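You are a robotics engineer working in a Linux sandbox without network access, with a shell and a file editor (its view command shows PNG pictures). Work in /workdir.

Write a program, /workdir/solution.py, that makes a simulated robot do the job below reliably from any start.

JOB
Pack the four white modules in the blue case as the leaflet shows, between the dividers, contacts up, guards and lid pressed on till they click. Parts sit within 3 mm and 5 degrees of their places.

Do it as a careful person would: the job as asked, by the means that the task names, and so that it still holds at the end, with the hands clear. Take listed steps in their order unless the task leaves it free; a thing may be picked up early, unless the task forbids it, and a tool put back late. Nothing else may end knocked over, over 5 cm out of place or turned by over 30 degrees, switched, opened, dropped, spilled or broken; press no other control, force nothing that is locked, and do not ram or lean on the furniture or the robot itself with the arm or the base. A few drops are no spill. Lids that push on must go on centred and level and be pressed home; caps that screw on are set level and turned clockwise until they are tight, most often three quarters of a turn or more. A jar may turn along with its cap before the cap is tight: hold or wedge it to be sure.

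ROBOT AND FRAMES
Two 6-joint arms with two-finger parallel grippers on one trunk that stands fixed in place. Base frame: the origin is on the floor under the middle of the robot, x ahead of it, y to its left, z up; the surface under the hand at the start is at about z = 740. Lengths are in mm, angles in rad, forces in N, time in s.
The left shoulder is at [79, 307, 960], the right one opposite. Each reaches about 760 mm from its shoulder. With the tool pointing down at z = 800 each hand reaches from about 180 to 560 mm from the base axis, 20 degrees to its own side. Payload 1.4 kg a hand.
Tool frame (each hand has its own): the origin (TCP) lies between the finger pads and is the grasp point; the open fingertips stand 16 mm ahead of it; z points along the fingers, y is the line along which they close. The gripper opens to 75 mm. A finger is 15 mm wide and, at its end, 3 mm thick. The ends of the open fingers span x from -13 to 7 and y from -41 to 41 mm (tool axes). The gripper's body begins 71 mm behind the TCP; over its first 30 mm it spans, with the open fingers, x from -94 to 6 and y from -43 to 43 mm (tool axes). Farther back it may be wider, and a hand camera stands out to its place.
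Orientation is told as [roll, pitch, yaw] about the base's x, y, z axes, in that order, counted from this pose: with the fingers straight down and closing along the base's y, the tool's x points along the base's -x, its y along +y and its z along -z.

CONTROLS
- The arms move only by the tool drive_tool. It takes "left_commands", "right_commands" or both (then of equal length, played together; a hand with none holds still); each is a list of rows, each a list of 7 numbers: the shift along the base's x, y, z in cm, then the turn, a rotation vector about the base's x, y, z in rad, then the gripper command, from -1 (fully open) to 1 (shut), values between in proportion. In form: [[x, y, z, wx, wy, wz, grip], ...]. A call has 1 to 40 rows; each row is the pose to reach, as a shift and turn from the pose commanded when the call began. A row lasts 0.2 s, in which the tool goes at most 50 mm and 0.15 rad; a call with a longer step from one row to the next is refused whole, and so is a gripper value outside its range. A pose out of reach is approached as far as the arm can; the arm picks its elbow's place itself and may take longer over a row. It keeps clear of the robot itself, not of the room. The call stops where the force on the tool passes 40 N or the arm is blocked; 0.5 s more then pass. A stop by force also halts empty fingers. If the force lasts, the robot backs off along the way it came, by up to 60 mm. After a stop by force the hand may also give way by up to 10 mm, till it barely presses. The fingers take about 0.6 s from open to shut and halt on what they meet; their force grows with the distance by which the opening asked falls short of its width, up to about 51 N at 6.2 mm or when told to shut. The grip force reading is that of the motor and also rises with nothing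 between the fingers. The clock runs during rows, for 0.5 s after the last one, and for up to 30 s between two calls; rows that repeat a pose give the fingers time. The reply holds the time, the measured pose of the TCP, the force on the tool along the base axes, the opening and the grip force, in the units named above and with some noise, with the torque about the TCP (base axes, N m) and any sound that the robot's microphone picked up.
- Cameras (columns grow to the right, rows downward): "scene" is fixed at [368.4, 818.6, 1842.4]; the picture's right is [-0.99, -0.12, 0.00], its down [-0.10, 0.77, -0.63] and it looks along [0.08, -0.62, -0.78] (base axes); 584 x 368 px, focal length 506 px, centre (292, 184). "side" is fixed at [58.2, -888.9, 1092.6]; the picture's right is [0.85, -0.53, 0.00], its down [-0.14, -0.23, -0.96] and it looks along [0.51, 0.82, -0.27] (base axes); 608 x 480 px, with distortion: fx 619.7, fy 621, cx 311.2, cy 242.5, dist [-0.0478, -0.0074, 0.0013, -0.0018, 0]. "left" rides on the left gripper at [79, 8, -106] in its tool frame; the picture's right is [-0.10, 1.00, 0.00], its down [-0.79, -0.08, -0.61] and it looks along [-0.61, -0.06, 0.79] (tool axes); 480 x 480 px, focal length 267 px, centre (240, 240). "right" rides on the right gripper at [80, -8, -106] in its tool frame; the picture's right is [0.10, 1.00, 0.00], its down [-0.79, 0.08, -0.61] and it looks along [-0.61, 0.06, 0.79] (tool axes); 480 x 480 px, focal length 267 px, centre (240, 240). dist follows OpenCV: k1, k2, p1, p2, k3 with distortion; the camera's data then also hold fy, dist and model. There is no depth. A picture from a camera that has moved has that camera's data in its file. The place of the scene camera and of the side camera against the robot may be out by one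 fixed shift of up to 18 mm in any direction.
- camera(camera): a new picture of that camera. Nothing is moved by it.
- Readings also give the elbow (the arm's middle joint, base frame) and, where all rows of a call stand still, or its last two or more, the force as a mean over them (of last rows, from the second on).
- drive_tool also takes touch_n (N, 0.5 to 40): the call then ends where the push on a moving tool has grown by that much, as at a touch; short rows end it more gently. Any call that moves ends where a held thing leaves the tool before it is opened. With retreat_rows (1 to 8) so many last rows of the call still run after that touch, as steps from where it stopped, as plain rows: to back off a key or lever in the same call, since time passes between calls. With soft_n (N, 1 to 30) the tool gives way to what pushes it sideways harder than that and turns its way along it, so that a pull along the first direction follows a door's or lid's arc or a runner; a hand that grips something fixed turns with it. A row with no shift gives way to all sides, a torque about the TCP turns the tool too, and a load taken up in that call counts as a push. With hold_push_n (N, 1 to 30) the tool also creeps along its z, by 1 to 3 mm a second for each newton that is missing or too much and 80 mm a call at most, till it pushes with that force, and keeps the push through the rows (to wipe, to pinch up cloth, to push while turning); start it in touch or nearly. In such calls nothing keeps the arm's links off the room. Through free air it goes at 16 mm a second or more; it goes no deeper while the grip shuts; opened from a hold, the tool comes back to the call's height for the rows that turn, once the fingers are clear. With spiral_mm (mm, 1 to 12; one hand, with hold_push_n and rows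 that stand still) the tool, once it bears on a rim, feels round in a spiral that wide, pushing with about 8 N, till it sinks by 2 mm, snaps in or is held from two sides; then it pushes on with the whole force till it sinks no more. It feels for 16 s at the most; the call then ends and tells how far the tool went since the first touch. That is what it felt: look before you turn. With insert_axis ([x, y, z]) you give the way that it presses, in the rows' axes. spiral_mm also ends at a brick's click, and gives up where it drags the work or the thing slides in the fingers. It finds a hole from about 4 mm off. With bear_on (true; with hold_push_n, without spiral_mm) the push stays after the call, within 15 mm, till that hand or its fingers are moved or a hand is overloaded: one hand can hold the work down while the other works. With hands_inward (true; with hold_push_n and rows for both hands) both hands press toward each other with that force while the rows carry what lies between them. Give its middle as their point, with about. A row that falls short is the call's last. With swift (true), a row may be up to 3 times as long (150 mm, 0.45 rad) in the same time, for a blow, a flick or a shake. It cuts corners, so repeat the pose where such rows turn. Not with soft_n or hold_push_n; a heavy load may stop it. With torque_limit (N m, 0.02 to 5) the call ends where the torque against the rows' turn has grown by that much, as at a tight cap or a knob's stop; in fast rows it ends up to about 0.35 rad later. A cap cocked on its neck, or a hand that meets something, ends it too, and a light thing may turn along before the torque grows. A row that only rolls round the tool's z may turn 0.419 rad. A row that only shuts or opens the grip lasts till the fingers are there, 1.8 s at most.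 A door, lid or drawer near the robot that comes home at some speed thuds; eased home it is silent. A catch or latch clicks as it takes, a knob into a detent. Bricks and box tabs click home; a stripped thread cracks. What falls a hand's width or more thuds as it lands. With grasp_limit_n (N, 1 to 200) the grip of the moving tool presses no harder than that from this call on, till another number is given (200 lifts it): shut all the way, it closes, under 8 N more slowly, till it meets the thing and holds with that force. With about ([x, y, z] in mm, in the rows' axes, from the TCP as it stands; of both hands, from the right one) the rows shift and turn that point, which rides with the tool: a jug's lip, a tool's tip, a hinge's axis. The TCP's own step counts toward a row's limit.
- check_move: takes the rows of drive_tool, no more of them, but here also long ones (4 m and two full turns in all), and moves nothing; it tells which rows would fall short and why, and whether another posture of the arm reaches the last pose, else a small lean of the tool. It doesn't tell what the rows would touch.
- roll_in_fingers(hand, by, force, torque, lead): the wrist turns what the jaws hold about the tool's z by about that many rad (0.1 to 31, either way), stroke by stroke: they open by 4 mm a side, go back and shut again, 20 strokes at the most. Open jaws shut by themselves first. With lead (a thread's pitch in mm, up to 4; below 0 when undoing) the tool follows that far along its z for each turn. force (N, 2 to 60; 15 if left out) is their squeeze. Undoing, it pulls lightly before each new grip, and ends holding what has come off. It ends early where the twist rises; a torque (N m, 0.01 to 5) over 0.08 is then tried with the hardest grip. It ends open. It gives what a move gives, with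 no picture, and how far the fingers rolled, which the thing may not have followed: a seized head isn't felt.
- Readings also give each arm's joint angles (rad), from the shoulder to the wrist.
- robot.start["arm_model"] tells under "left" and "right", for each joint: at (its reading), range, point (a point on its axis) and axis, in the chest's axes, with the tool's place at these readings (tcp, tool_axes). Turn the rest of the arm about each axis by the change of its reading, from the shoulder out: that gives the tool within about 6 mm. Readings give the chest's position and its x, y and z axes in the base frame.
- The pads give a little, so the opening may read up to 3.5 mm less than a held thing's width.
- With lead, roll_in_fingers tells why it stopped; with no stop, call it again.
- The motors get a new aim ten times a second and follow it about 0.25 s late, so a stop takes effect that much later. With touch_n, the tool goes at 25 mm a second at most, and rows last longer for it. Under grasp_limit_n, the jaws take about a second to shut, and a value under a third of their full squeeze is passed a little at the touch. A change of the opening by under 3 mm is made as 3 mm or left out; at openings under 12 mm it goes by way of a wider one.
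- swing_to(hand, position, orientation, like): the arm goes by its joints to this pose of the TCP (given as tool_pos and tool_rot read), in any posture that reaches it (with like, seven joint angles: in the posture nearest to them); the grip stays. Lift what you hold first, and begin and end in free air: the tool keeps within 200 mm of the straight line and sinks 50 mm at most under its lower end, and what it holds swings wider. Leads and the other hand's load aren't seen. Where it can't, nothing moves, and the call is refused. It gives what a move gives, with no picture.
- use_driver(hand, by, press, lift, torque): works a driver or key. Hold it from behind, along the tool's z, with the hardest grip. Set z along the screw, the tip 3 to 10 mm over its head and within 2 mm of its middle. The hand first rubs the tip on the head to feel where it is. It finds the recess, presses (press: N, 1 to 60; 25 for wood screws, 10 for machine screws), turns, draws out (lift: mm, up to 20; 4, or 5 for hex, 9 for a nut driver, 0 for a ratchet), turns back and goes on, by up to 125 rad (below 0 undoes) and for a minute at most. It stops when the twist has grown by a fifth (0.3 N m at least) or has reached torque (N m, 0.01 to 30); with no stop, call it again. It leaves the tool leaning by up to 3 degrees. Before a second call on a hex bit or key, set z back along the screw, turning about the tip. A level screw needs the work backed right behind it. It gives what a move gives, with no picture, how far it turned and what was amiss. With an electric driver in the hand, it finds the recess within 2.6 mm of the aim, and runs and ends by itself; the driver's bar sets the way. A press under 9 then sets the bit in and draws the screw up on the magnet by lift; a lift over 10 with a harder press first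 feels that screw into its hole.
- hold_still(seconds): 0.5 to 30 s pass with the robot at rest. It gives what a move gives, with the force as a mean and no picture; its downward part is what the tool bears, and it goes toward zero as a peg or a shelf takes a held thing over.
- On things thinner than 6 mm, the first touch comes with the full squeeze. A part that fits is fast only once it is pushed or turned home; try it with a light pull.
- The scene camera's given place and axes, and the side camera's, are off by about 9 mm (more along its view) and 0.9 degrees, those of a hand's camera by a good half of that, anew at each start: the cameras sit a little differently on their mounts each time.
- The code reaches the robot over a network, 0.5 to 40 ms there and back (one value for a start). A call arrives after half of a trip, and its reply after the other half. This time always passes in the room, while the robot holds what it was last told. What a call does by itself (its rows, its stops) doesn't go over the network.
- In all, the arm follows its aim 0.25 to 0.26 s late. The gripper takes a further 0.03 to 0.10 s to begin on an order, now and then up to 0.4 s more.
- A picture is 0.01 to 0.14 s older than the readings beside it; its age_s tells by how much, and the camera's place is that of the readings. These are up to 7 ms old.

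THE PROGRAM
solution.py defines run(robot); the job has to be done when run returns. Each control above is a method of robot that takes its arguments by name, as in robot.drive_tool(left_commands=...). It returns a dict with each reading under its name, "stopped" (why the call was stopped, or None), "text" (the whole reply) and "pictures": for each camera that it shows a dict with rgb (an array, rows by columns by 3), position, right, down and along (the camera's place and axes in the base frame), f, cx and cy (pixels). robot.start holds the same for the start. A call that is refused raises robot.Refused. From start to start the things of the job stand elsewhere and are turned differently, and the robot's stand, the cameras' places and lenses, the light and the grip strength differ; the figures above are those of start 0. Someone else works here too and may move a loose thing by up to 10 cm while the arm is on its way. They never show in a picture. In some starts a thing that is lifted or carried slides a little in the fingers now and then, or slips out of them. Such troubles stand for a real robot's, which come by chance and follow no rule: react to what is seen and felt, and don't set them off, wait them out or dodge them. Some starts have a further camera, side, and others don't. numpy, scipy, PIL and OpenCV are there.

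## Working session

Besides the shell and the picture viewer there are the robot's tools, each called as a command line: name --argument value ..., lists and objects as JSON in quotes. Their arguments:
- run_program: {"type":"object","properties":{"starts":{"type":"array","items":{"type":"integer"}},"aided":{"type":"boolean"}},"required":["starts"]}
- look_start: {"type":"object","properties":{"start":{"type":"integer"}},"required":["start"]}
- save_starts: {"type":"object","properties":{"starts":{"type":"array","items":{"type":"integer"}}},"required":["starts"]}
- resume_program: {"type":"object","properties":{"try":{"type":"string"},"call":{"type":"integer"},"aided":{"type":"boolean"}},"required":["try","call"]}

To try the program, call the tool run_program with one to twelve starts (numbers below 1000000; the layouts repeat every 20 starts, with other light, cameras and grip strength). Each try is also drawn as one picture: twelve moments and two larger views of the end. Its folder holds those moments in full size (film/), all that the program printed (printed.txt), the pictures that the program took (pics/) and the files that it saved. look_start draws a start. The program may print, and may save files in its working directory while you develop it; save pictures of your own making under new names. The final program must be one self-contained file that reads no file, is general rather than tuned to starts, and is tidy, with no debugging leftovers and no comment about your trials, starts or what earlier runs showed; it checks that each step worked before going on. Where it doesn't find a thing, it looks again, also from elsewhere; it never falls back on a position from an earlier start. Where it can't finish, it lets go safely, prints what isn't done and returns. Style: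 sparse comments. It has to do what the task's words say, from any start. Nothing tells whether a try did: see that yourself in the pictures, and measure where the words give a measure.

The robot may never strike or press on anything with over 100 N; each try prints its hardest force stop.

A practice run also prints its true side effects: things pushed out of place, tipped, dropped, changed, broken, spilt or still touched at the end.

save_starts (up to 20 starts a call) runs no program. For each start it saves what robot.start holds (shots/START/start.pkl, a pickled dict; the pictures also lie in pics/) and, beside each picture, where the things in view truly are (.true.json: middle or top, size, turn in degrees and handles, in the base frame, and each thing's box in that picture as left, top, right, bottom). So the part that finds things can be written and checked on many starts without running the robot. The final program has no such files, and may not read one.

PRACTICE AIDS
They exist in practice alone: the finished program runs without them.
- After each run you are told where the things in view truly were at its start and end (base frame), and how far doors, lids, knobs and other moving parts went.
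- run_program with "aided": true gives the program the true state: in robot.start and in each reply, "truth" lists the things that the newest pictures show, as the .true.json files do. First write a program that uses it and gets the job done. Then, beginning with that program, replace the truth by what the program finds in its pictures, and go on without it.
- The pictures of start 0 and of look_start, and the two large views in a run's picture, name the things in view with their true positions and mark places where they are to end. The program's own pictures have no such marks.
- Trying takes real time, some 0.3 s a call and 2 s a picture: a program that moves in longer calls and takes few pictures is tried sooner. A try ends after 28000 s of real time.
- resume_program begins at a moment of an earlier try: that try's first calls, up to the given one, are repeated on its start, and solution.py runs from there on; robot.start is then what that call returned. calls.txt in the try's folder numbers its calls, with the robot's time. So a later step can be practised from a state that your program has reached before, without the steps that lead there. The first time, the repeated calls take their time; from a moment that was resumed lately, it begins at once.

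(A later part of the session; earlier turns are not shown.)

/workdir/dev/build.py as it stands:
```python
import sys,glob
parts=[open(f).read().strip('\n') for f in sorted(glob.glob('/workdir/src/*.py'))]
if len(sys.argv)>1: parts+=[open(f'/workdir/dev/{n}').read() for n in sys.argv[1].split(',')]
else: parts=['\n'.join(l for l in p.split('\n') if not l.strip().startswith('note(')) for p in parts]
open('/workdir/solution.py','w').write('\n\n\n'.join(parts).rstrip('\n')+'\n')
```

```bash
cd /workdir && sed -n 1,420p src/i_job.py
```

```text
LOOKOUTS = [((270, 170, 970), 0, 0.05), ((350, 170, 1030), 0, 0.4), ((340, 500, 1030), 0.2, 0.4),
            ((260, 500, 970), 0.15, 0.05)]
CLICKING = GUARD, LID


class Handling(World):
    """Finding, taking and moving things on the bench."""

    def look_out(self, hand, lookout, shift=(0, 0, 0)):
        position, yaw, lean = lookout
        side = np.sign(hand.linkage.base[1])
        hand.go(tool_pose(np.add(position, shift) * (1, side, 1), side * yaw, lean))
        view = self.snap(hand)
        self.find_ends(view)
        return view

    def calibrate(self):
        for hand in self.hands:
            hand.anchor()
        for hand in self.hands:
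            views = [View(self.robot.start['pictures'][hand.side], np.eye(4))]
            for lookout in LOOKOUTS[::-1] * 2:
                views.append(self.look_out(hand, lookout))
                if len(views) > 2 and self.find_fingers(hand, views):
                    break
            else:
                raise Mishap(f'the {hand.side} camera does not show its fingers')

    def missing(self):
        return [thing for thing in self.things if thing.parent is None and not (thing.known and thing.sightings > 1)]

    def survey(self):
        """Looks round, from other places each time, till everything has been seen twice."""
        def detour(option):
            hand, ((x, y, _), _, lean) = option
            middle = (x + 50 + 300 * lean, y * np.sign(hand.linkage.base[1]))
            return min(norm(thing.pose[:2, 3] - middle) for thing in self.missing()) + 300 * bool(hand.held)

        for shift in ((0, 0, 0), (40, 50, -30), (20, -50, 20), (70, 0, -60)):
            options = list(itertools.product(self.hands, LOOKOUTS))
            while options and self.missing():
                hand, lookout = options.pop(options.index(min(options, key=detour)))
                view = self.look_out(hand, lookout, shift)
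                self.study(view)
                if lookout is LOOKOUTS[0] and self.front is None:
                    self.find_front(view)
        if self.missing():
            raise Lost(f'a {self.missing()[0].shape.name} cannot be found')

    def look(self, hands, roots):
        """Verdicts on these things and what they hold; one camera that finds a thing is enough."""
        verdicts = {}
        for view in [self.snap(hand) for hand in hands][::-1]:
            for thing, verdict in self.measure(view, roots).items():
                verdicts[thing] = verdicts.get(thing) if verdict is None else verdict or bool(verdicts.get(thing))
        return verdicts

    def landmarks(self, thing):
        others = [other for other in self.known([thing.root]) if other.parent is None]
        return [thing.root, *sorted(others, key=lambda other: norm(other.pose[:3, 3] - thing.pose[:3, 3]))[:2]]

    def hover(self, hand, thing, grasp, height):
        """Goes over a grasp and checks that the thing is still there."""
        hand.make_room([hand.reach(thing.pose @ grasp)])
        hand.go(thing.pose @ grasp, height)
        if not self.look([hand], self.landmarks(thing))[thing.root]:
            thing.root.known = False
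            hand.rise(70)
            self.study(self.snap(hand), [thing.root.shape])
            raise Mishap(f'the {thing.shape.name} is not where it was')

    def pick(self, plan):
        hand, thing, hold = plan.hand, plan.thing, HOLDS[plan.thing.shape]
        hand.grip = grip_for(plan.opening)
        for height in (35, 14):
            self.hover(hand, thing, plan.grasp, hold.depth + height)
        aim, source, rest = thing.pose @ plan.grasp, thing.parent, thing.local
        hand.go(hand.on_arc(aim, 3))
        hand.align(aim, TIP, 0.8)
        hand.sink(apply(aim, TIP)[2], TIP)
        if source is self.rack:
            hand.pinch(apply(aim, TIP)[2])
        else:
            hand.relax()
            hand.close(hold.force)
        note('pick error', untwist(inv(aim) @ hand.pose), hand.q[2])
        offset = untwist(inv(hand.pose) @ thing.pose @ plan.grip) * (1, 0, 1, 0, 1, 0)
        thing.put(hand, twist(offset) @ inv(plan.grip), SLID)
        hand.held, hand.clicks = thing, 0
        if source is self.rack and not hand.draw_out(hold.force) or not hand.holds():
            note('width', hand.width)
            self.release(hand, source, rest, SEATED if source else 2 * SHIFTED)
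            raise Mishap(f'the {thing.shape.name} did not come with the fingers')

    def release(self, hand, parent, local, spread):
        thing, hand.held = hand.held, None
        thing.put(parent, local, spread)
        hand.relax()
        hand.open_to(HOLDS[thing.shape].width + 16)
        hand.rise(HOLDS[thing.shape].depth + 25)

    def release_on_bench(self, hand):
        t = hand.held.pose
        self.release(hand, None, flat_pose(*t[:2, 3], yaw_of(t)), 2 * SHIFTED)

    def put_down(self, hand, goal):
        thing = hand.held
        hand.go(goal @ inv(thing.local), 20)
        self.look([hand], self.landmarks(thing))
        hand.go(goal @ inv(thing.local), 4)
        hand.sink(TABLE - 3, thing.local[:3, 3], force=2)
        self.release_on_bench(hand)
        self.look([hand], self.landmarks(thing))

    def set_aside(self, thing, route=None):
        plan = plan_carry(self, [thing], free_spots(self, thing, route), ANYHOW)
        if plan is None:
            raise Mishap(f'there is no way to set a {thing.shape.name} aside')
        note('ASIDE', thing, plan.hand.side, thing.pose[:2, 3], plan.goal[:2, 3], turn_vector(plan.grasp[:3, :3] @ DOWN))
        self.pick(plan)
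        self.put_down(plan.hand, plan.goal)

    def drag(self, plan):
        hand, route = plan.hand, plan.goal
        start = inv(flat_pose(*route[0])) @ hand.pose
        path = [hand.solve(flat_pose(*place) @ start) for place in route[1:]]
        path = [q for q in path if q is not None]
        hand.make_room(path)
        hand.follow(path, free=False)

    def fetch_case(self):
        """Slides the case to where both arms reach it, its long side toward the robot."""
        case, nearest = self.case, max(self.front + 66, 345)
        goals = [(x, y, np.pi / 2 + yaw, max(x - nearest, 20 * (nearest - x)) / 100 + (y * (x - 300) / 3500) ** 2 + abs(yaw))
                 for x in nearest + np.array([-16, -8, 0, 20]) if x > self.front + 60
                 for y in (-45, -25, -5, 15, 35) for yaw in (0, -0.15, 0.15)]
        walls = [((x, y, 39), yaw) for x in (0, 35, -35, 70, -70) for y in (51.9, -51.9) for yaw in (0, np.pi)]
        walls += [((x, y, 39), yaw) for y in (0, 33, -33) for x in (101.7, -101.7) for yaw in (np.pi / 2, -np.pi / 2)]
        grips = [grip_pose(tip, yaw, lean) for lean in (0, 0.2, -0.2, 0.4) for tip, yaw in walls]
        for _ in range(12):
            if (max(nearest - 26, self.front + 54) < case.pose[0, 3] < nearest + 35 and abs(case.pose[1, 3] + 5) < 55
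                    and abs(wrap(yaw_of(case.pose) - np.pi / 2, np.pi)) < 0.25):
                return
            plan, blockers = plan_slide(self, case, goals, grips, 27)
            note('SLIDE', plan.hand.side, plan.goal[[0, 7, -1]], blockers)
            if blockers:
                self.set_aside(blockers[0], plan.goal)
                continue
            self.pick(plan)
            self.drag(plan)
            self.release_on_bench(plan.hand)
            plan.hand.rise(50)
            self.study(self.snap(plan.hand), [CASE])
            self.survey()
        raise Mishap('the case cannot be brought within reach')

    def fetch_lid(self):
        """Draws the lid closer by its handle."""
        lid, far = self.lid, np.sign(self.lid.pose[0, 1])
        way = lid.pose[:2, 1] * far
        places = [lid.pose[:2, 3] - pull * way + (0, y) for pull in np.arange(30, 260, 15) for y in (0, -25, 25)]
        goals = [(*place, yaw_of(lid.pose), abs(self.remoteness(place) - 440) / 50) for place in places]
        grips = [grip_pose((0, far * (22 + 18 * np.tan(lean)), 46), far * np.pi / 2, lean)
                 for lean in (0.3, 0.45, 0.6, 0.7, 0.8, 0.9, 1.0)]
        plan, _ = plan_slide(self, lid, goals, grips, 36)
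        hand = plan.hand
        note('RAKE', plan.goal[[0, 7, -1]], turn_vector(plan.grasp[:3, :3] @ DOWN))
        hand.grip = grip_for(plan.opening)
        self.hover(hand, lid, plan.grasp, 40)
        aim = lid.pose @ plan.grasp
        hand.go(aim, 4)
        hand.sink(apply(aim, TIP)[2], TIP)
        self.drag(plan)
        hand.go(pose(np.r_[12 * way, 6]) @ hand.pose, free=False)
        hand.rise(60)
        lid.put(None, pose(np.r_[12 * way, 0]) @ flat_pose(*plan.goal[-1]), 3 * SHIFTED)
        self.study(self.snap(hand), [LID])
        self.survey()


class Fitting:
    """A held part and its seat; lead is an allowance along the part for what it will drift."""

    def __init__(self, hand, parent, local):
        self.hand, self.thing, self.parent, self.local, self.lead = hand, hand.held, parent, local, 0.0

    @property
    def seat(self):
        return self.parent.pose @ self.local

    @property
    def foot(self):
        return self.thing.local[:3, 3]

    def aim(self, height):
        return self.seat @ pose((self.lead, 0, height)) @ inv(self.thing.local)

    def error(self):
        return untwist(inv(self.seat) @ self.thing.pose)

    def height(self):
        return apply(inv(self.seat) @ self.thing.pose, self.thing.shape.box[::2])[:, 2].max()

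    def clicked(self):
        return self.thing.shape in CLICKING and self.hand.clicks > 0


class Job(Handling):
    """The packing itself."""

    def post_watcher(self, hand, tools):
        """Brings the other hand's camera to where it sees the case beside the working hand."""
        watcher, target = hand.other, apply(self.case.pose, (0, 0, 55))
        balls = np.vstack([hand.balls(q) for q in [hand.q, *map(hand.solve, tools)] if q is not None])
        x, y, z = apply(inv(watcher.camera.pose), target)
        if gap(watcher.balls(watcher.q), balls) < 10 or abs(y / z + 0.38) > 0.12 or abs(x / z) > 0.25:
            q = plan_watch(watcher, target, balls)
            note('watch', q)
            watcher.travel(watcher.home if q is None else q)

    def inspect(self, hand, jolt=0.2):
        """Both cameras measure the held thing against the case."""
        thing = hand.held
        thing.loosen(jolt * SLID)
        self.case.loosen(0.5 * jolt * SHIFTED)
        verdicts = self.look([hand, hand.other], [self.case, thing])
        if not verdicts[self.case]:
            self.case.known = False
            raise Mishap('the case is not where it was')
        if not verdicts[thing] or not hand.holds():
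            raise Mishap(f'the {thing.shape.name} is not seen in the fingers')

    def enter(self, fitting, entry, free):
        """Lines the part up just over an opening and lowers it in."""
        hand = fitting.hand
        for _ in range(4):
            hand.go(hand.on_arc(fitting.aim(entry), 6), free=free)
            hand.align(fitting.aim(entry), fitting.foot, 1.0, clear=3)
            for _ in range(3):
                self.inspect(hand)
                before = hand.held.pose
                note('near', fitting.error() * MILLI)
                hand.align(fitting.aim(entry), fitting.foot, 0.5, clear=2)
                if norm(hand.held.pose[:2, 3] - before[:2, 3]) < 1.5:
                    break
            hand.sink(fitting.seat[2, 3] + entry + 2.5, fitting.foot)
            hand.align(fitting.aim(entry), fitting.foot, 0.5, clear=0)
            note('aligned', fitting.error() * MILLI)
            hand.sink(fitting.seat[2, 3] + entry - 6, fitting.foot)
            self.inspect(hand, 1)
            note('in', fitting.height() < entry - 2, fitting.error() * MILLI)
            if fitting.height() < entry - 2:
                return
        raise Mishap(f'the {hand.held.shape.name} does not go in')

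    def press(self, fitting):
        """Pushes harder and harder till the part is home."""
        hand, shape = fitting.hand, fitting.thing.shape
        for force in (5, 10, 15, 20, 24, 28) if shape in CLICKING else (5, 10, 15):
            if force > 20:
                hand.close(max(HOLDS[shape].force, 40))
            hand.push(force, apply(fitting.thing.local, (0, 0, shape.height)))
            note('push', force, fitting.error() * MILLI)
            if hand.clicks if shape in CLICKING else fitting.height() < 1:
                return True
        hand.relax()
        self.inspect(hand, 2)
        note('pressed', fitting.error() * MILLI)
        return shape not in CLICKING and fitting.error()[2] < 5

    def insert(self, fitting):
        hand, shape = fitting.hand, fitting.thing.shape
        entries = HOLDS[shape].entries
        hand.go(fitting.aim(entries[0]), 22)
        self.post_watcher(hand, [fitting.aim(0)])
        self.inspect(hand, 1)
        note('hover', fitting.error() * MILLI)
        if shape is GUARD:
            # Nothing guides a guard along its module, and it drifts on the shoulder's arc.
            fitting.lead = apply(inv(fitting.seat) @ hand.on_arc(fitting.aim(0), 3), fitting.foot)[0]
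        for _ in range(3):
            for entry in entries:
                self.enter(fitting, entry, free=entry == entries[0])
            lead, fitting.lead = fitting.lead, 0
            hand.feed(fitting.aim(0), 0, fitting.foot, [(0, 0, -force) for force in (0, 3, 6, 10)])
            note('down', lead, fitting.error() * MILLI)
            offset = fitting.error()[0] * (shape is GUARD)
            if fitting.clicked() or abs(offset) < 1.9 and self.press(fitting):
                return
            fitting.lead = lead - 0.6 * offset
            hand.relax()
            hand.rise(entries[0] + 5)
        raise Mishap(f'the {shape.name} does not go home')

    def seat(self, fitting):
        hand, thing = fitting.hand, fitting.thing
        if not fitting.clicked():
            self.insert(fitting)
        note('pushed', hand.clicks, fitting.error() * MILLI)
        self.release(hand, fitting.parent, fitting.local, SEATED)
        for rise in (40, 0):
            self.case.loosen(SHIFTED)
            verdict = self.look([hand, hand.other], [self.case])[thing]
            note('seated', verdict, fitting.error() * MILLI)
            if verdict:
                return
            thing.loosen(SEATED)
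            hand.rise(rise)
        self.lose(thing)
        raise Mishap(f'the {thing.shape.name} does not sit in its place')

    def pack(self, shape, parent, place):
        hand = next((hand for hand in self.hands if hand.held), None)
        if hand is None:
            things = [thing for thing in self.known() if thing.shape is shape and thing.parent in (None, self.rack)]
            if shape is LONG:
                things = [max(things, key=lambda thing: thing.pose[0, 3])]
            for _ in range(4):
                plan = plan_carry(self, things, [parent.pose @ place @ half for half in HALVES], HOLDS[shape].slants)
                if plan:
                    break
                self.fetch_case()
                self.fetch_lid() if shape is LID else self.set_aside(things[0])
            else:
                raise Mishap(f'no hand can take a {shape.name} to its place')
            note('PACK', shape.name, plan.hand.side, plan.thing.pose[:3, 3], turn_vector(plan.grasp[:3, :3] @ DOWN))
            self.pick(plan)
            hand = plan.hand
        thing = hand.held
        ways = [(hand.solve(parent.pose @ place @ half @ inv(thing.local)), place @ half) for half in HALVES]
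        ways = [(abs(q[5]), local) for q, local in ways if q is not None]
        if not ways:
            raise Mishap(f'the {shape.name} cannot be brought to its place')
        self.seat(Fitting(hand, parent, min(ways, key=lambda way: way[0])[1]))
        return thing

    def regain(self, thorough):
        """Frees the arms after a mishap and finds what has gone astray."""
        for hand in sorted(self.hands, key=lambda hand: hand.adrift):
            if hand.held and not hand.holds():
                note('DROPPED', hand.held, hand.held.pose[:3, 3])
                self.lose(hand.held)
                hand.held = None
            elif hand.held is self.case:
                self.release_on_bench(hand)
            fast = hand.held and hand.held.shape in CLICKING and hand.clicks
            if hand.adrift and not fast:
                hand.rise(25)
                hand.anchor()
            if thorough and not hand.held:
                hand.travel(hand.home)
        self.survey()

    def attempt(self, step, *details):
        for count in range(10):
            try:
                self.regain(thorough=count > 1)
                return step(*details)
            except Mishap as mishap:
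                note('MISHAP', mishap)
                if count == 9 or isinstance(mishap, Lost):
                    raise

    def let_go(self, hand):
        """Sets down what a hand still holds, and clears it away."""
        if hand.held is self.case or hand.held and hand.clicks:
            self.release_on_bench(hand)
        elif hand.held:
            spots = [spot for spot in free_spots(self, hand.held) if approach(hand, spot @ inv(hand.held.local), 20)]
            if spots:
                self.put_down(hand, spots[0])
            else:
                hand.sink(TABLE, hand.held.local[:3, 3])
                self.release_on_bench(hand)
        hand.travel(hand.home)

    def work(self):
        stages = [(LONG, pose((0, y, 4.5))) for y in (14.4, -14.4)] + [(CROSS, flat_pose(0, 0, np.pi / 2, 4.5))]
        stages += [(MODULE, pose((x, y, 3))) for x in (49.5, -49.5) for y in (33.2, -33.2)]
        stages += [(GUARD, pose((0, 0, 52.7)))] * 4 + [(LID, pose((0, 0, 37)))]
        bare = []
        try:
            self.calibrate()
            self.attempt(self.fetch_case)
            while stages:
                shape, place = stages[0]
                thing = self.attempt(self.pack, shape, bare.pop(0) if shape is GUARD else self.case, place)
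                bare += [thing] * (shape is MODULE)
                stages.pop(0)
        except Mishap as mishap:
            left = collections.Counter(shape.name for shape, _ in stages)
            print(f'Stopped: {mishap}. Not packed:', ', '.join(f'{count} x {name}' for name, count in left.items()))
        else:
            print('The case is packed and its lid has clicked.')
        for hand in sorted(self.hands, key=lambda hand: bool(hand.held)) * 2:
            with contextlib.suppress(Mishap):
                self.let_go(hand)


def run(robot):
    Job(robot).work()
```

```bash
cd /workdir && python3 dev/build.py && cp solution.py dev/final_a.py && cat src/f_hand.py && cat src/d_arm.py
```

```text
SAFE = TABLE + 95
LINK = 50
SHOULDER = np.eye(6)[1]
STIFFNESS = np.array([80, 80, 80, 10, 10, 10]) * 1e3
HAND_BALLS = np.array([(-44, 0, -88, 75), (-48, 0, -150, 55), (97, 0, -125, 36), (-15, 0, -35, 55), (0, 0, 0, 42)])


def tool_pose(position, yaw=0.0, lean=0.0):
    return pose(position, turn((0, 0, yaw)) @ turn((0, -lean, 0)) @ DOWN)


def grip_for(opening):
    return float(np.clip(1 - opening / 37.5, -1, 1))


def gap(balls, others):
    """Least room between two sets of balls; the arms' links have to keep further apart than the rest."""
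    room = norm(balls[:, None, :3] - others[:, :3], axis=2) - balls[:, None, 3] - others[:, 3]
    return (room - 75 * np.outer(balls[:, 3] == LINK, others[:, 3] == LINK)).min()


class Hand(Arm):
    """An arm's moves, with whatever it holds."""

    def __init__(self, robot, side, filter_):
        super().__init__(robot, side, filter_)
        self.held = None
        self.home = self.linkage.solve(tool_pose((250, 1.2 * self.linkage.base[1], 960)))

    def holds(self):
        width = HOLDS[self.held.shape].width
        return max(width - 4, 0.4 * width) < self.width < width + 11

    def cargo(self):
        return apply(self.held.local, self.held.shape.box) if self.held else np.zeros((1, 3))

    def lowest(self, q):
        return apply(self.tool(q), np.vstack([hand_shape(75).corners, self.cargo()]))[:, 2].min()

    def balls(self, q):
        tool, joints, _ = self.linkage.chain(q + self.bias(q))
        links = np.vstack([np.linspace(joints[k], joints[k + 1], 5) for k in (1, 2, 3)])
        return np.vstack([np.c_[links, np.full(len(links), LINK)], np.c_[apply(tool, HAND_BALLS[:, :3]), HAND_BALLS[:, 3]],
                          np.c_[apply(tool, self.cargo()), np.full(len(self.cargo()), 10)]])

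    def lever(self, q):
        """Drop of the tool for each radian of the shoulder."""
        return -self.linkage.slopes(q, self.linkage.chain(q)[0][:3, 3])[2, 1]

    def upward(self, q, height):
        """Joint poses straight up from q; where the reach ends, the shoulder alone lifts on."""
        tool, path, count = self.tool(q), [q], max(1, int(np.ceil(height / 10)))
        for k in range(1, count + 1):
            step = self.solve(above(tool, height * k / count), -0.03)
            path.append(path[-1] - SHOULDER * height / count / self.lever(path[-1]) if step is None else step)
        return path

    def on_arc(self, tool, height):
        """The pose from which the shoulder alone lowers the tool by that height to this one."""
        q = self.reach(tool)
        return self.tool(q - SHOULDER * height / self.lever(q))

    def reach(self, tool):
        q = self.solve(tool)
        if q is None:
            raise Mishap(f'the {self.side} arm cannot reach its aim')
        return q

    def raised(self, q):
        for _ in range(2):
            q = q - SHOULDER * max(0, SAFE - self.lowest(q)) / self.lever(q)
        return q

    def route(self, goal):
        """Up, across at a safe height and down."""
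        up, down = (self.upward(q, SAFE - self.lowest(q)) if self.lowest(q) < SAFE - 3 else [q] for q in (self.q, goal))
        span = down[-1] - up[-1]
        count = int(np.ceil(np.abs(span * (1, 1, 1, 0.7, 0.7, 0.7)).max() / (0.05 if self.held else 0.07))) + 1
        shares = (1 - np.cos(np.pi * np.arange(1, count + 1) / count)) / 2
        return up[1:] + [self.raised(up[-1] + share * span) for share in shares] + down[-2::-1]

    def travel(self, goal):
        path = self.route(goal)
        self.make_room(path)
        self.follow(path)

    def make_room(self, path):
        other = self.other
        balls = other.balls(other.q)
        if np.abs(other.q - other.home).max() > 0.2 and min(gap(self.balls(q), balls) for q in path) < 10:
            other.follow(other.route(other.home))

    def go(self, tool, height=0, free=True):
        """To a tool pose or so far over it: in a line if that is near, else over everything."""
        goal = self.upward(self.reach(tool), height)[-1]
        tool = self.tool(goal)
        shift = tool[:3, 3] - self.pose[:3, 3]
        if norm(shift[:2]) > 30 or norm(turn_vector(tool[:3, :3] @ self.pose[:3, :3].T)) > 0.25:
            return self.travel(goal)
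        path = np.linspace(self.q, goal, int(norm(shift) / 8) + 3)[1:]
        places = np.linspace(self.pose[:3, 3], tool[:3, 3], len(path) + 1)[1:]
        line = [self.solve(pose(place, self.tool(q)[:3, :3])) for place, q in zip(places, path)]
        self.follow([q for q in line[:-1] if q is not None] + [goal], free=free)

    def rise(self, height):
        self.follow(self.upward(self.q, height)[1:], free=False)

    def open_to(self, opening):
        self.play([self.command] * 2, grip=grip_for(opening))

    def close(self, force):
        for _ in range(4):
            before = self.width
            self.play([self.command] * 2, grip=1.0, grasp_limit_n=force)
            if abs(self.width - before) < 1:
                return

    def align(self, aim, point, tolerance, clear=-9.0):
        """Nudges the wrist till the shoulder's arc leads a point of the tool down to where the aim has it."""
        joints, rest = [1, 3, 4, 5], self.lead(self.q, np.zeros(6))
        for _ in range(7):
            here, lever = apply(self.pose, point), self.lever(self.q)
            slopes = self.linkage.slopes(self.q + self.bias(self.q), here)[[0, 1, 2, 5]][:, joints]
            error = np.r_[apply(aim, point) - here, turn_vector(aim[:3, :3] @ self.pose[:3, :3].T)[2]]
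            change = np.zeros(6)
            change[joints] = np.linalg.solve(slopes, error)
            if change[1] * lever < clear:
                change = SHOULDER * (change[1] - (clear + 2) / lever)
            else:
                change *= np.abs(change) * (0, 0, 0, 280, 200, 100) > tolerance
            if not change.any():
                return
            self.nudge(np.clip(change, -0.03, 0.03), rest)
            rest = self.command

    def sink(self, height, point, force=3.0):
        """Lowers a point of the tool by the shoulder alone; False if it meets more than that force."""
        command = np.where(SHOULDER, self.lead(self.q, SHOULDER) - 0.008, self.lead(self.q, np.zeros(6)))
        for _ in range(8):
            short, lever = apply(self.pose, point)[2] - height, self.lever(self.q)
            room = force * lever / STIFFNESS[1] + self.lead(self.q, SHOULDER)[1] - command[1]
            if short < 0.6 or room < 0.002:
                break
            steps = np.linspace(command, command + SHOULDER * min(max(short / lever, 0.003), room), 3)
            command = steps[-1]
            self.play(steps)
        return apply(self.pose, point)[2] - height < 1.5

    def level(self, height, point):
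        rest = self.lead(self.q, np.zeros(6))
        for _ in range(5):
            over = apply(self.pose, point)[2] - height
            if abs(over) < 0.8:
                return
            self.nudge(SHOULDER * over / self.lever(self.q), rest)

    def strain(self, q, ways, force, point):
        """Command for q, with what more it takes for a point of the tool to exert this force."""
        slopes = self.linkage.slopes(q, apply(self.linkage.chain(q)[0], point))
        return self.lead(q, ways) + force @ slopes[:3] / STIFFNESS

    def bear(self, q, ways, force, point):
        command = self.strain(q, ways, force, point)
        self.play([*np.linspace(self.command, command, 4)[1:], command])

    def push(self, force, point):
        self.bear(self.q, np.array([0, 1, 1, 0, 0, 0]), np.array([0, 0, -force]), point)

    def feed(self, tool, height, point, forces, tolerance=0.8):
        """Moves straight up or down to that height over a tool pose, trying the next force wherever it sticks."""
        base, level, forces = self.solve(tool, -0.06), apply(tool, point)[2], list(forces)
        way = np.sign(level + height - apply(self.pose, point)[2])
        while base is not None:
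            now = apply(self.pose, point)[2] - level
            if way * (height - now) < tolerance or not forces:
                return way * (height - now) < tolerance
            step = min(way * (height - now), 14)
            here, there = (self.upward(base, now + way * part)[-1] for part in (0, step))
            self.bear(there, np.sign(there - here) * (np.abs(there - here) > 2e-4 * step), forces[0], point)
            if way * (apply(self.pose, point)[2] - level - now) < 0.5 * step:
                forces.pop(0)
        return False

    def pinch(self, height):
        """Takes a plate lightly with the fingertips at this height, or higher if it stands much askew between them."""
        for opening in (14, 17.5, 15, 18.5, 16, None):
            self.level(height, TIP)
            self.relax()
            self.close(12)
            askew = self.width > 5.5
            if not opening or self.squeeze < 17 and not askew and abs(apply(self.pose, TIP)[2] - height) < 2:
                return
            height += 1.3 * askew
            self.open_to(opening)

    def tug(self, force):
        """Pulls briefly with this force at the fingertips, and tells how far they rose."""
        before, turning = self.pose[2, 3], force @ self.linkage.slopes(self.q, apply(self.pose, TIP))[:3]
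        full = self.strain(self.q, np.sign(turning) * (np.abs(turning) > 100), force, TIP)
        half = (full + self.lead(self.q, np.zeros(6))) / 2
        try:
            self.play([half, full, full, half])
        except Mishap:
            with contextlib.suppress(Mishap):
                self.anchor()
        return self.pose[2, 3] - before

    def draw_out(self, force):
        """Eases a plate up its slot. Tilted fingers cant it: a light grip and a little push aside let it slide."""
        closing, start, stalls, push = self.pose[:3, 1], self.pose[2, 3], 0, 0
        aside = 0.4 * closing * (1, 1, 0) * np.clip(10 * closing[2], -1, 1)
        for height in (10, 14, 18, 22):
            while self.pose[2, 3] < start + height:
                if stalls == 24 or not self.holds():
                    return False
                rose = self.tug(push * aside + (0, 0, 3.6 + stalls / 10))
                stalls += rose < 1.2
                push = (push + 1) % 8 if rose < 1.2 else max(0, push - (rose > 3))
            self.relax()
            # The gripper skips a small change of its order, so the squeeze is raised in steps.
            for step in (25, 40, force):
                if self.squeeze < 45:
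                    self.close(step)
            while self.pose[2, 3] < start + 22:
                if self.tug(np.array([0, 0, 4.0])) < 2.5:
                    break
            else:
                return True
            self.relax()
            self.close(12)
            push = min(push, 1)
        return False

    def relax(self):
        self.play(np.linspace(self.command, self.lead(self.q, np.zeros(6)), 4)[1:])
JOINTS = [0, 1, 3, 4, 5, 6]
MASSES = np.array([1.5, 1.0, 0.5, 0.4, 0.8])
USUAL_LOAD = np.array([0, 10, 5, 0, 0, 0])
LAG = np.array([5, 24, 11, 16, 16, 14]) * 1e-3
STRETCHED = 0.85  # With a straighter elbow the joints stray from what a tool pose asks of them.
BACKLASH = np.array([2.0, 0.5, 0.5, 1.0, 2.0, 1.2]) * 1e-3


class Linkage:
    """Geometry of one arm, set out with all joints at zero."""

    def __init__(self, start, side):
        model, hand = start['arm_model'][side], 1 if side == 'left' else -1
        self.limits = np.array(model['range'])[JOINTS] + (0.07, -0.07)
        self.limits[2, 0] = 0.5
        self.base = np.round(np.add(start['chest position'], model['point'][0]))
        outline = np.cumsum([0, 41 + 20j, 264, 245 - 60j, 74, 0])
        self.points = self.base + np.c_[outline.imag, np.zeros(6), outline.real]
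        self.axes = np.array([(0, 0, -hand), (0, 1, 0), (0, 1, 0), (0, 1, 0), (-hand, 0, 0), (0, 1, 0)], float)
        self.wrist = np.array([-44, 0, -166.3])
        self.tip = pose(self.points[5], turn((hand * np.pi / 2, 0, 0))) @ pose(-self.wrist)
        self.shoulder, self.links = self.base[2] + outline[1], np.diff(outline[1:5])

    def chain(self, q):
        """Tool pose, and each joint's point and axis."""
        t, points, axes = np.eye(4), [], []
        for point, axis, angle in zip(self.points, self.axes, q):
            points.append(apply(t, point))
            axes.append(t[:3, :3] @ axis)
            r = turn(axis * angle)
            t = t @ pose(point - r @ point, r)
        return t @ self.tip, np.array(points), np.array(axes)

    def allows(self, q, margin=0.0):
        return (q > self.limits[:, 0] + margin).all() and (q < self.limits[:, 1] - margin).all()

    def solve(self, tool, margin=0.0):
        """Joint angles for a tool pose, elbow up; None where it is out of reach."""
        wrist = apply(tool, self.wrist) - (self.base[0], self.base[1], 0)
        heading = np.arctan2(wrist[1], wrist[0])
        axes = turn((0, 0, -heading)) @ tool[:3, :3]
        pitch = np.arctan2(axes[0, 2], axes[2, 2]) % (2 * np.pi)
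        upper, fore, last = self.links
        span = wrist[2] + 1j * np.hypot(*wrist[:2]) - self.shoulder - last * np.exp(1j * pitch)
        cos = (abs(span) ** 2 - abs(upper) ** 2 - abs(fore) ** 2) / (2 * abs(upper) * abs(fore))
        if abs(cos) > 1:
            return None
        elbow = np.arccos(cos) - np.angle(fore / upper)
        shoulder = np.angle(span / (upper + fore * np.exp(1j * elbow)))
        swing = np.arccos(np.clip(axes[1, 2] * self.tip[1, 2], -1, 1))
        rest = (turn((0, pitch, 0)) @ turn(self.axes[4] * swing)).T @ axes @ self.tip[:3, :3].T
        roll = np.arctan2(rest[0, 2], rest[0, 0]) * self.axes[5, 1]
        q = np.array([heading * self.axes[0, 2], shoulder, elbow, pitch - shoulder - elbow, swing, roll])
        return q if self.allows(q, margin) else None

    def slopes(self, q, point):
        """Motion of a point that rides with the tool, and the tool's turn, for each joint."""
        _, points, axes = self.chain(q)
        return np.vstack([np.cross(axes, point - points).T, axes.T])

    def load(self, q):
        """Torque of the arm's own weight about each joint, N m."""
        tool, points, axes = self.chain(q)
        centres = np.vstack([(points[1:3] + points[2:4]) / 2, points[3:5], apply(tool, (-30, 0, -100))])
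        borne = np.triu(np.ones((6, 5)), -1) * MASSES
        levers = borne @ centres - borne.sum(1)[:, None] * points
        return 9.81e-3 * (levers[:, 0] * axes[:, 1] - levers[:, 1] * axes[:, 0])


class Drive:
    """Moves an arm by its joints, and learns how far each of them trails its command."""

    def __init__(self, robot, side):
        self.robot, self.side, self.linkage = robot, side, Linkage(robot.start, side)
        self.grip, self.slack, self.other, self.adrift, self.clicks = -1.0, np.zeros(6), None, True, 0
        self.q = np.array(robot.start[side + '_joint angles'])[JOINTS]
        self.read(robot.start)
        self.command = self.q.copy()
        self.trail = np.c_[np.zeros(6), LAG, np.zeros(6), np.zeros(6)]
        self.doubt = np.array([np.diag(np.array([0.004, 0.3 * lag, 0.001, 0.001]) ** 2) for lag in LAG])
        self.kick = np.zeros((6, 2))

    def read(self, reply):
        """Takes the joint angles that agree best with their own readings and with that of the tool."""
        side = self.side
        q = np.array(reply[side + '_joint angles'])[JOINTS]
        tool, scale = self.linkage.chain(q)[0], np.repeat([0.12, 1e-3], 3)
        axes = Rotation.from_euler('xyz', reply[side + '_tool_rot']).as_matrix() @ DOWN
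        error = np.r_[reply[side + '_tool_pos'] - tool[:3, 3], turn_vector(axes @ tool[:3, :3].T)] / scale
        slopes = self.linkage.slopes(q, tool[:3, 3]) / scale[:, None]
        q = q + np.linalg.solve(slopes.T @ slopes + np.eye(6) / 3e-4 ** 2, slopes.T @ error)
        self.slack = np.clip(self.slack - (q - self.q), -BACKLASH, BACKLASH)
        self.q, self.width, self.squeeze = q, reply[side + '_gripper_width'], reply[side + '_finger_force']

    def call(self, control, **details):
        try:
            reply = getattr(self.robot, control)(**details)
        except self.robot.Refused as refusal:
            self.adrift = True
            raise Mishap(f'a move of the {self.side} arm was refused') from refusal
        self.read(reply)
        self.other.read(reply)
        self.clicks += len(re.findall('snap|click', ' '.join(re.findall('heard.*', reply['text']))))
        if reply['stopped'] or 'out of reach' in reply['text']:
            self.command, self.adrift = self.q.copy(), True
            self.other.adrift |= bool(reply['stopped'])
            raise Mishap(f'the {self.side} arm did not get to its aim')

    def features(self, q, ways):
        load = self.linkage.load(q) - USUAL_LOAD
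        return np.c_[np.ones(6), ways, load, ways * load * (0, 1, 1, 0, 0, 0)]

    def lead(self, q, ways):
        """Command that leaves the joints at q when they arrive moving these ways (0: at rest)."""
        return q + (self.features(q, ways) * self.trail).sum(1)

    def anchor(self):
        """Commands the present pose outright, so that the steps which follow start from a known command."""
        self.command, self.adrift = self.q.copy(), False
        tool = self.linkage.chain(self.command)[0]
        angles = Rotation.from_matrix(tool[:3, :3] @ DOWN).as_euler('xyz')
        self.call('swing_to', hand=self.side, position=tool[:3, 3].tolist(), orientation=angles.tolist(),
                  like=np.insert(self.command, 2, 0).tolist())

    def play(self, commands, grip=None, **options):
        self.grip = self.grip if grip is None else grip
        rows, pending = [(self.command, self.linkage.chain(self.command)[0])], list(commands)
        while pending:
            (before, last), tool = rows[-1], self.linkage.chain(pending[0])[0]
            step = untwist(inv(last) @ tool)
            excess = max(norm(step[:3]) / 46, norm(step[3:]) / 0.14, np.abs(pending[0] - before).max() / 0.14)
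            if excess > 1:
                pending.insert(0, before + (pending[0] - before) / np.ceil(excess))
            else:
                rows.append((pending.pop(0), tool))
        origin = rows.pop(0)[1]
        for first in range(0, len(rows), 40):
            part = [[*((t[:3, 3] - origin[:3, 3]) / 10).tolist(), *turn_vector(t[:3, :3] @ origin[:3, :3].T).tolist(),
                     float(self.grip)] for _, t in rows[first:first + 40]]
            self.command, origin = rows[first + len(part) - 1]
            self.call('drive_tool', **{self.side + '_commands': part}, **options)

    def follow(self, path, free=True):
        """Runs through joint poses; in free air the landing refines what is known of the friction."""
        path = np.array([self.q, *path])
        steps = np.diff(path, axis=0)
        ways, run, commands = np.zeros(6), np.zeros(6), []
        for k, step in enumerate(steps):
            ahead = path[min(k + 3, len(steps))] - path[k]
            now = np.where(np.abs(ahead) > 0.002, np.sign(np.where(np.abs(step) > 0.002, step, ahead)), ways)
            if (now != ways).any():
                commands.append(self.lead(path[k], now))
            run = np.where(now == ways, run, 0) + np.abs(step)
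            ways = now
            commands.append(self.lead(path[k + 1], ways))
        self.play(commands + commands[-1:])
        if free and not self.adrift and self.q[2] > STRETCHED:
            features = self.features(self.q, ways)
            surprise = self.command - self.lead(self.q, ways)
            self.doubt[:, 0, 0] += (0.001 * np.minimum(np.abs(steps).sum(), 1)) ** 2
            for j in np.flatnonzero((run > 0.015) & ((self.q - path[0]) * ways > 0.005) & (np.abs(surprise) < 0.04)):
                gain = self.doubt[j] @ features[j] / (features[j] @ self.doubt[j] @ features[j] + 0.002 ** 2)
                self.trail[j] += gain * surprise[j]
                self.doubt[j] -= np.outer(gain, features[j] @ self.doubt[j])

    def nudge(self, change, rest):
        """Small steps of single joints: a short pulse beyond their friction. The others keep their rest."""
        ways, before = np.sign(change), self.q
        rest = np.where(ways, self.lead(before, np.zeros(6)), rest)
        rows, sides = np.arange(6), (ways > 0).astype(int)
        friction = self.lead(before, ways) - self.lead(before, np.zeros(6))
        self.play([rest, rest + 1.25 * friction + ways * self.kick[rows, sides] + 1.4 * change, rest + change])
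        short = np.abs(change) - (self.q - before) * ways
        self.kick[rows, sides] += np.where(ways, np.clip(1.2 * short, -0.25 * LAG, 0.3 * LAG), 0)
        self.kick = np.clip(self.kick, -0.7 * LAG[:, None], 2.5 * LAG[:, None])
```

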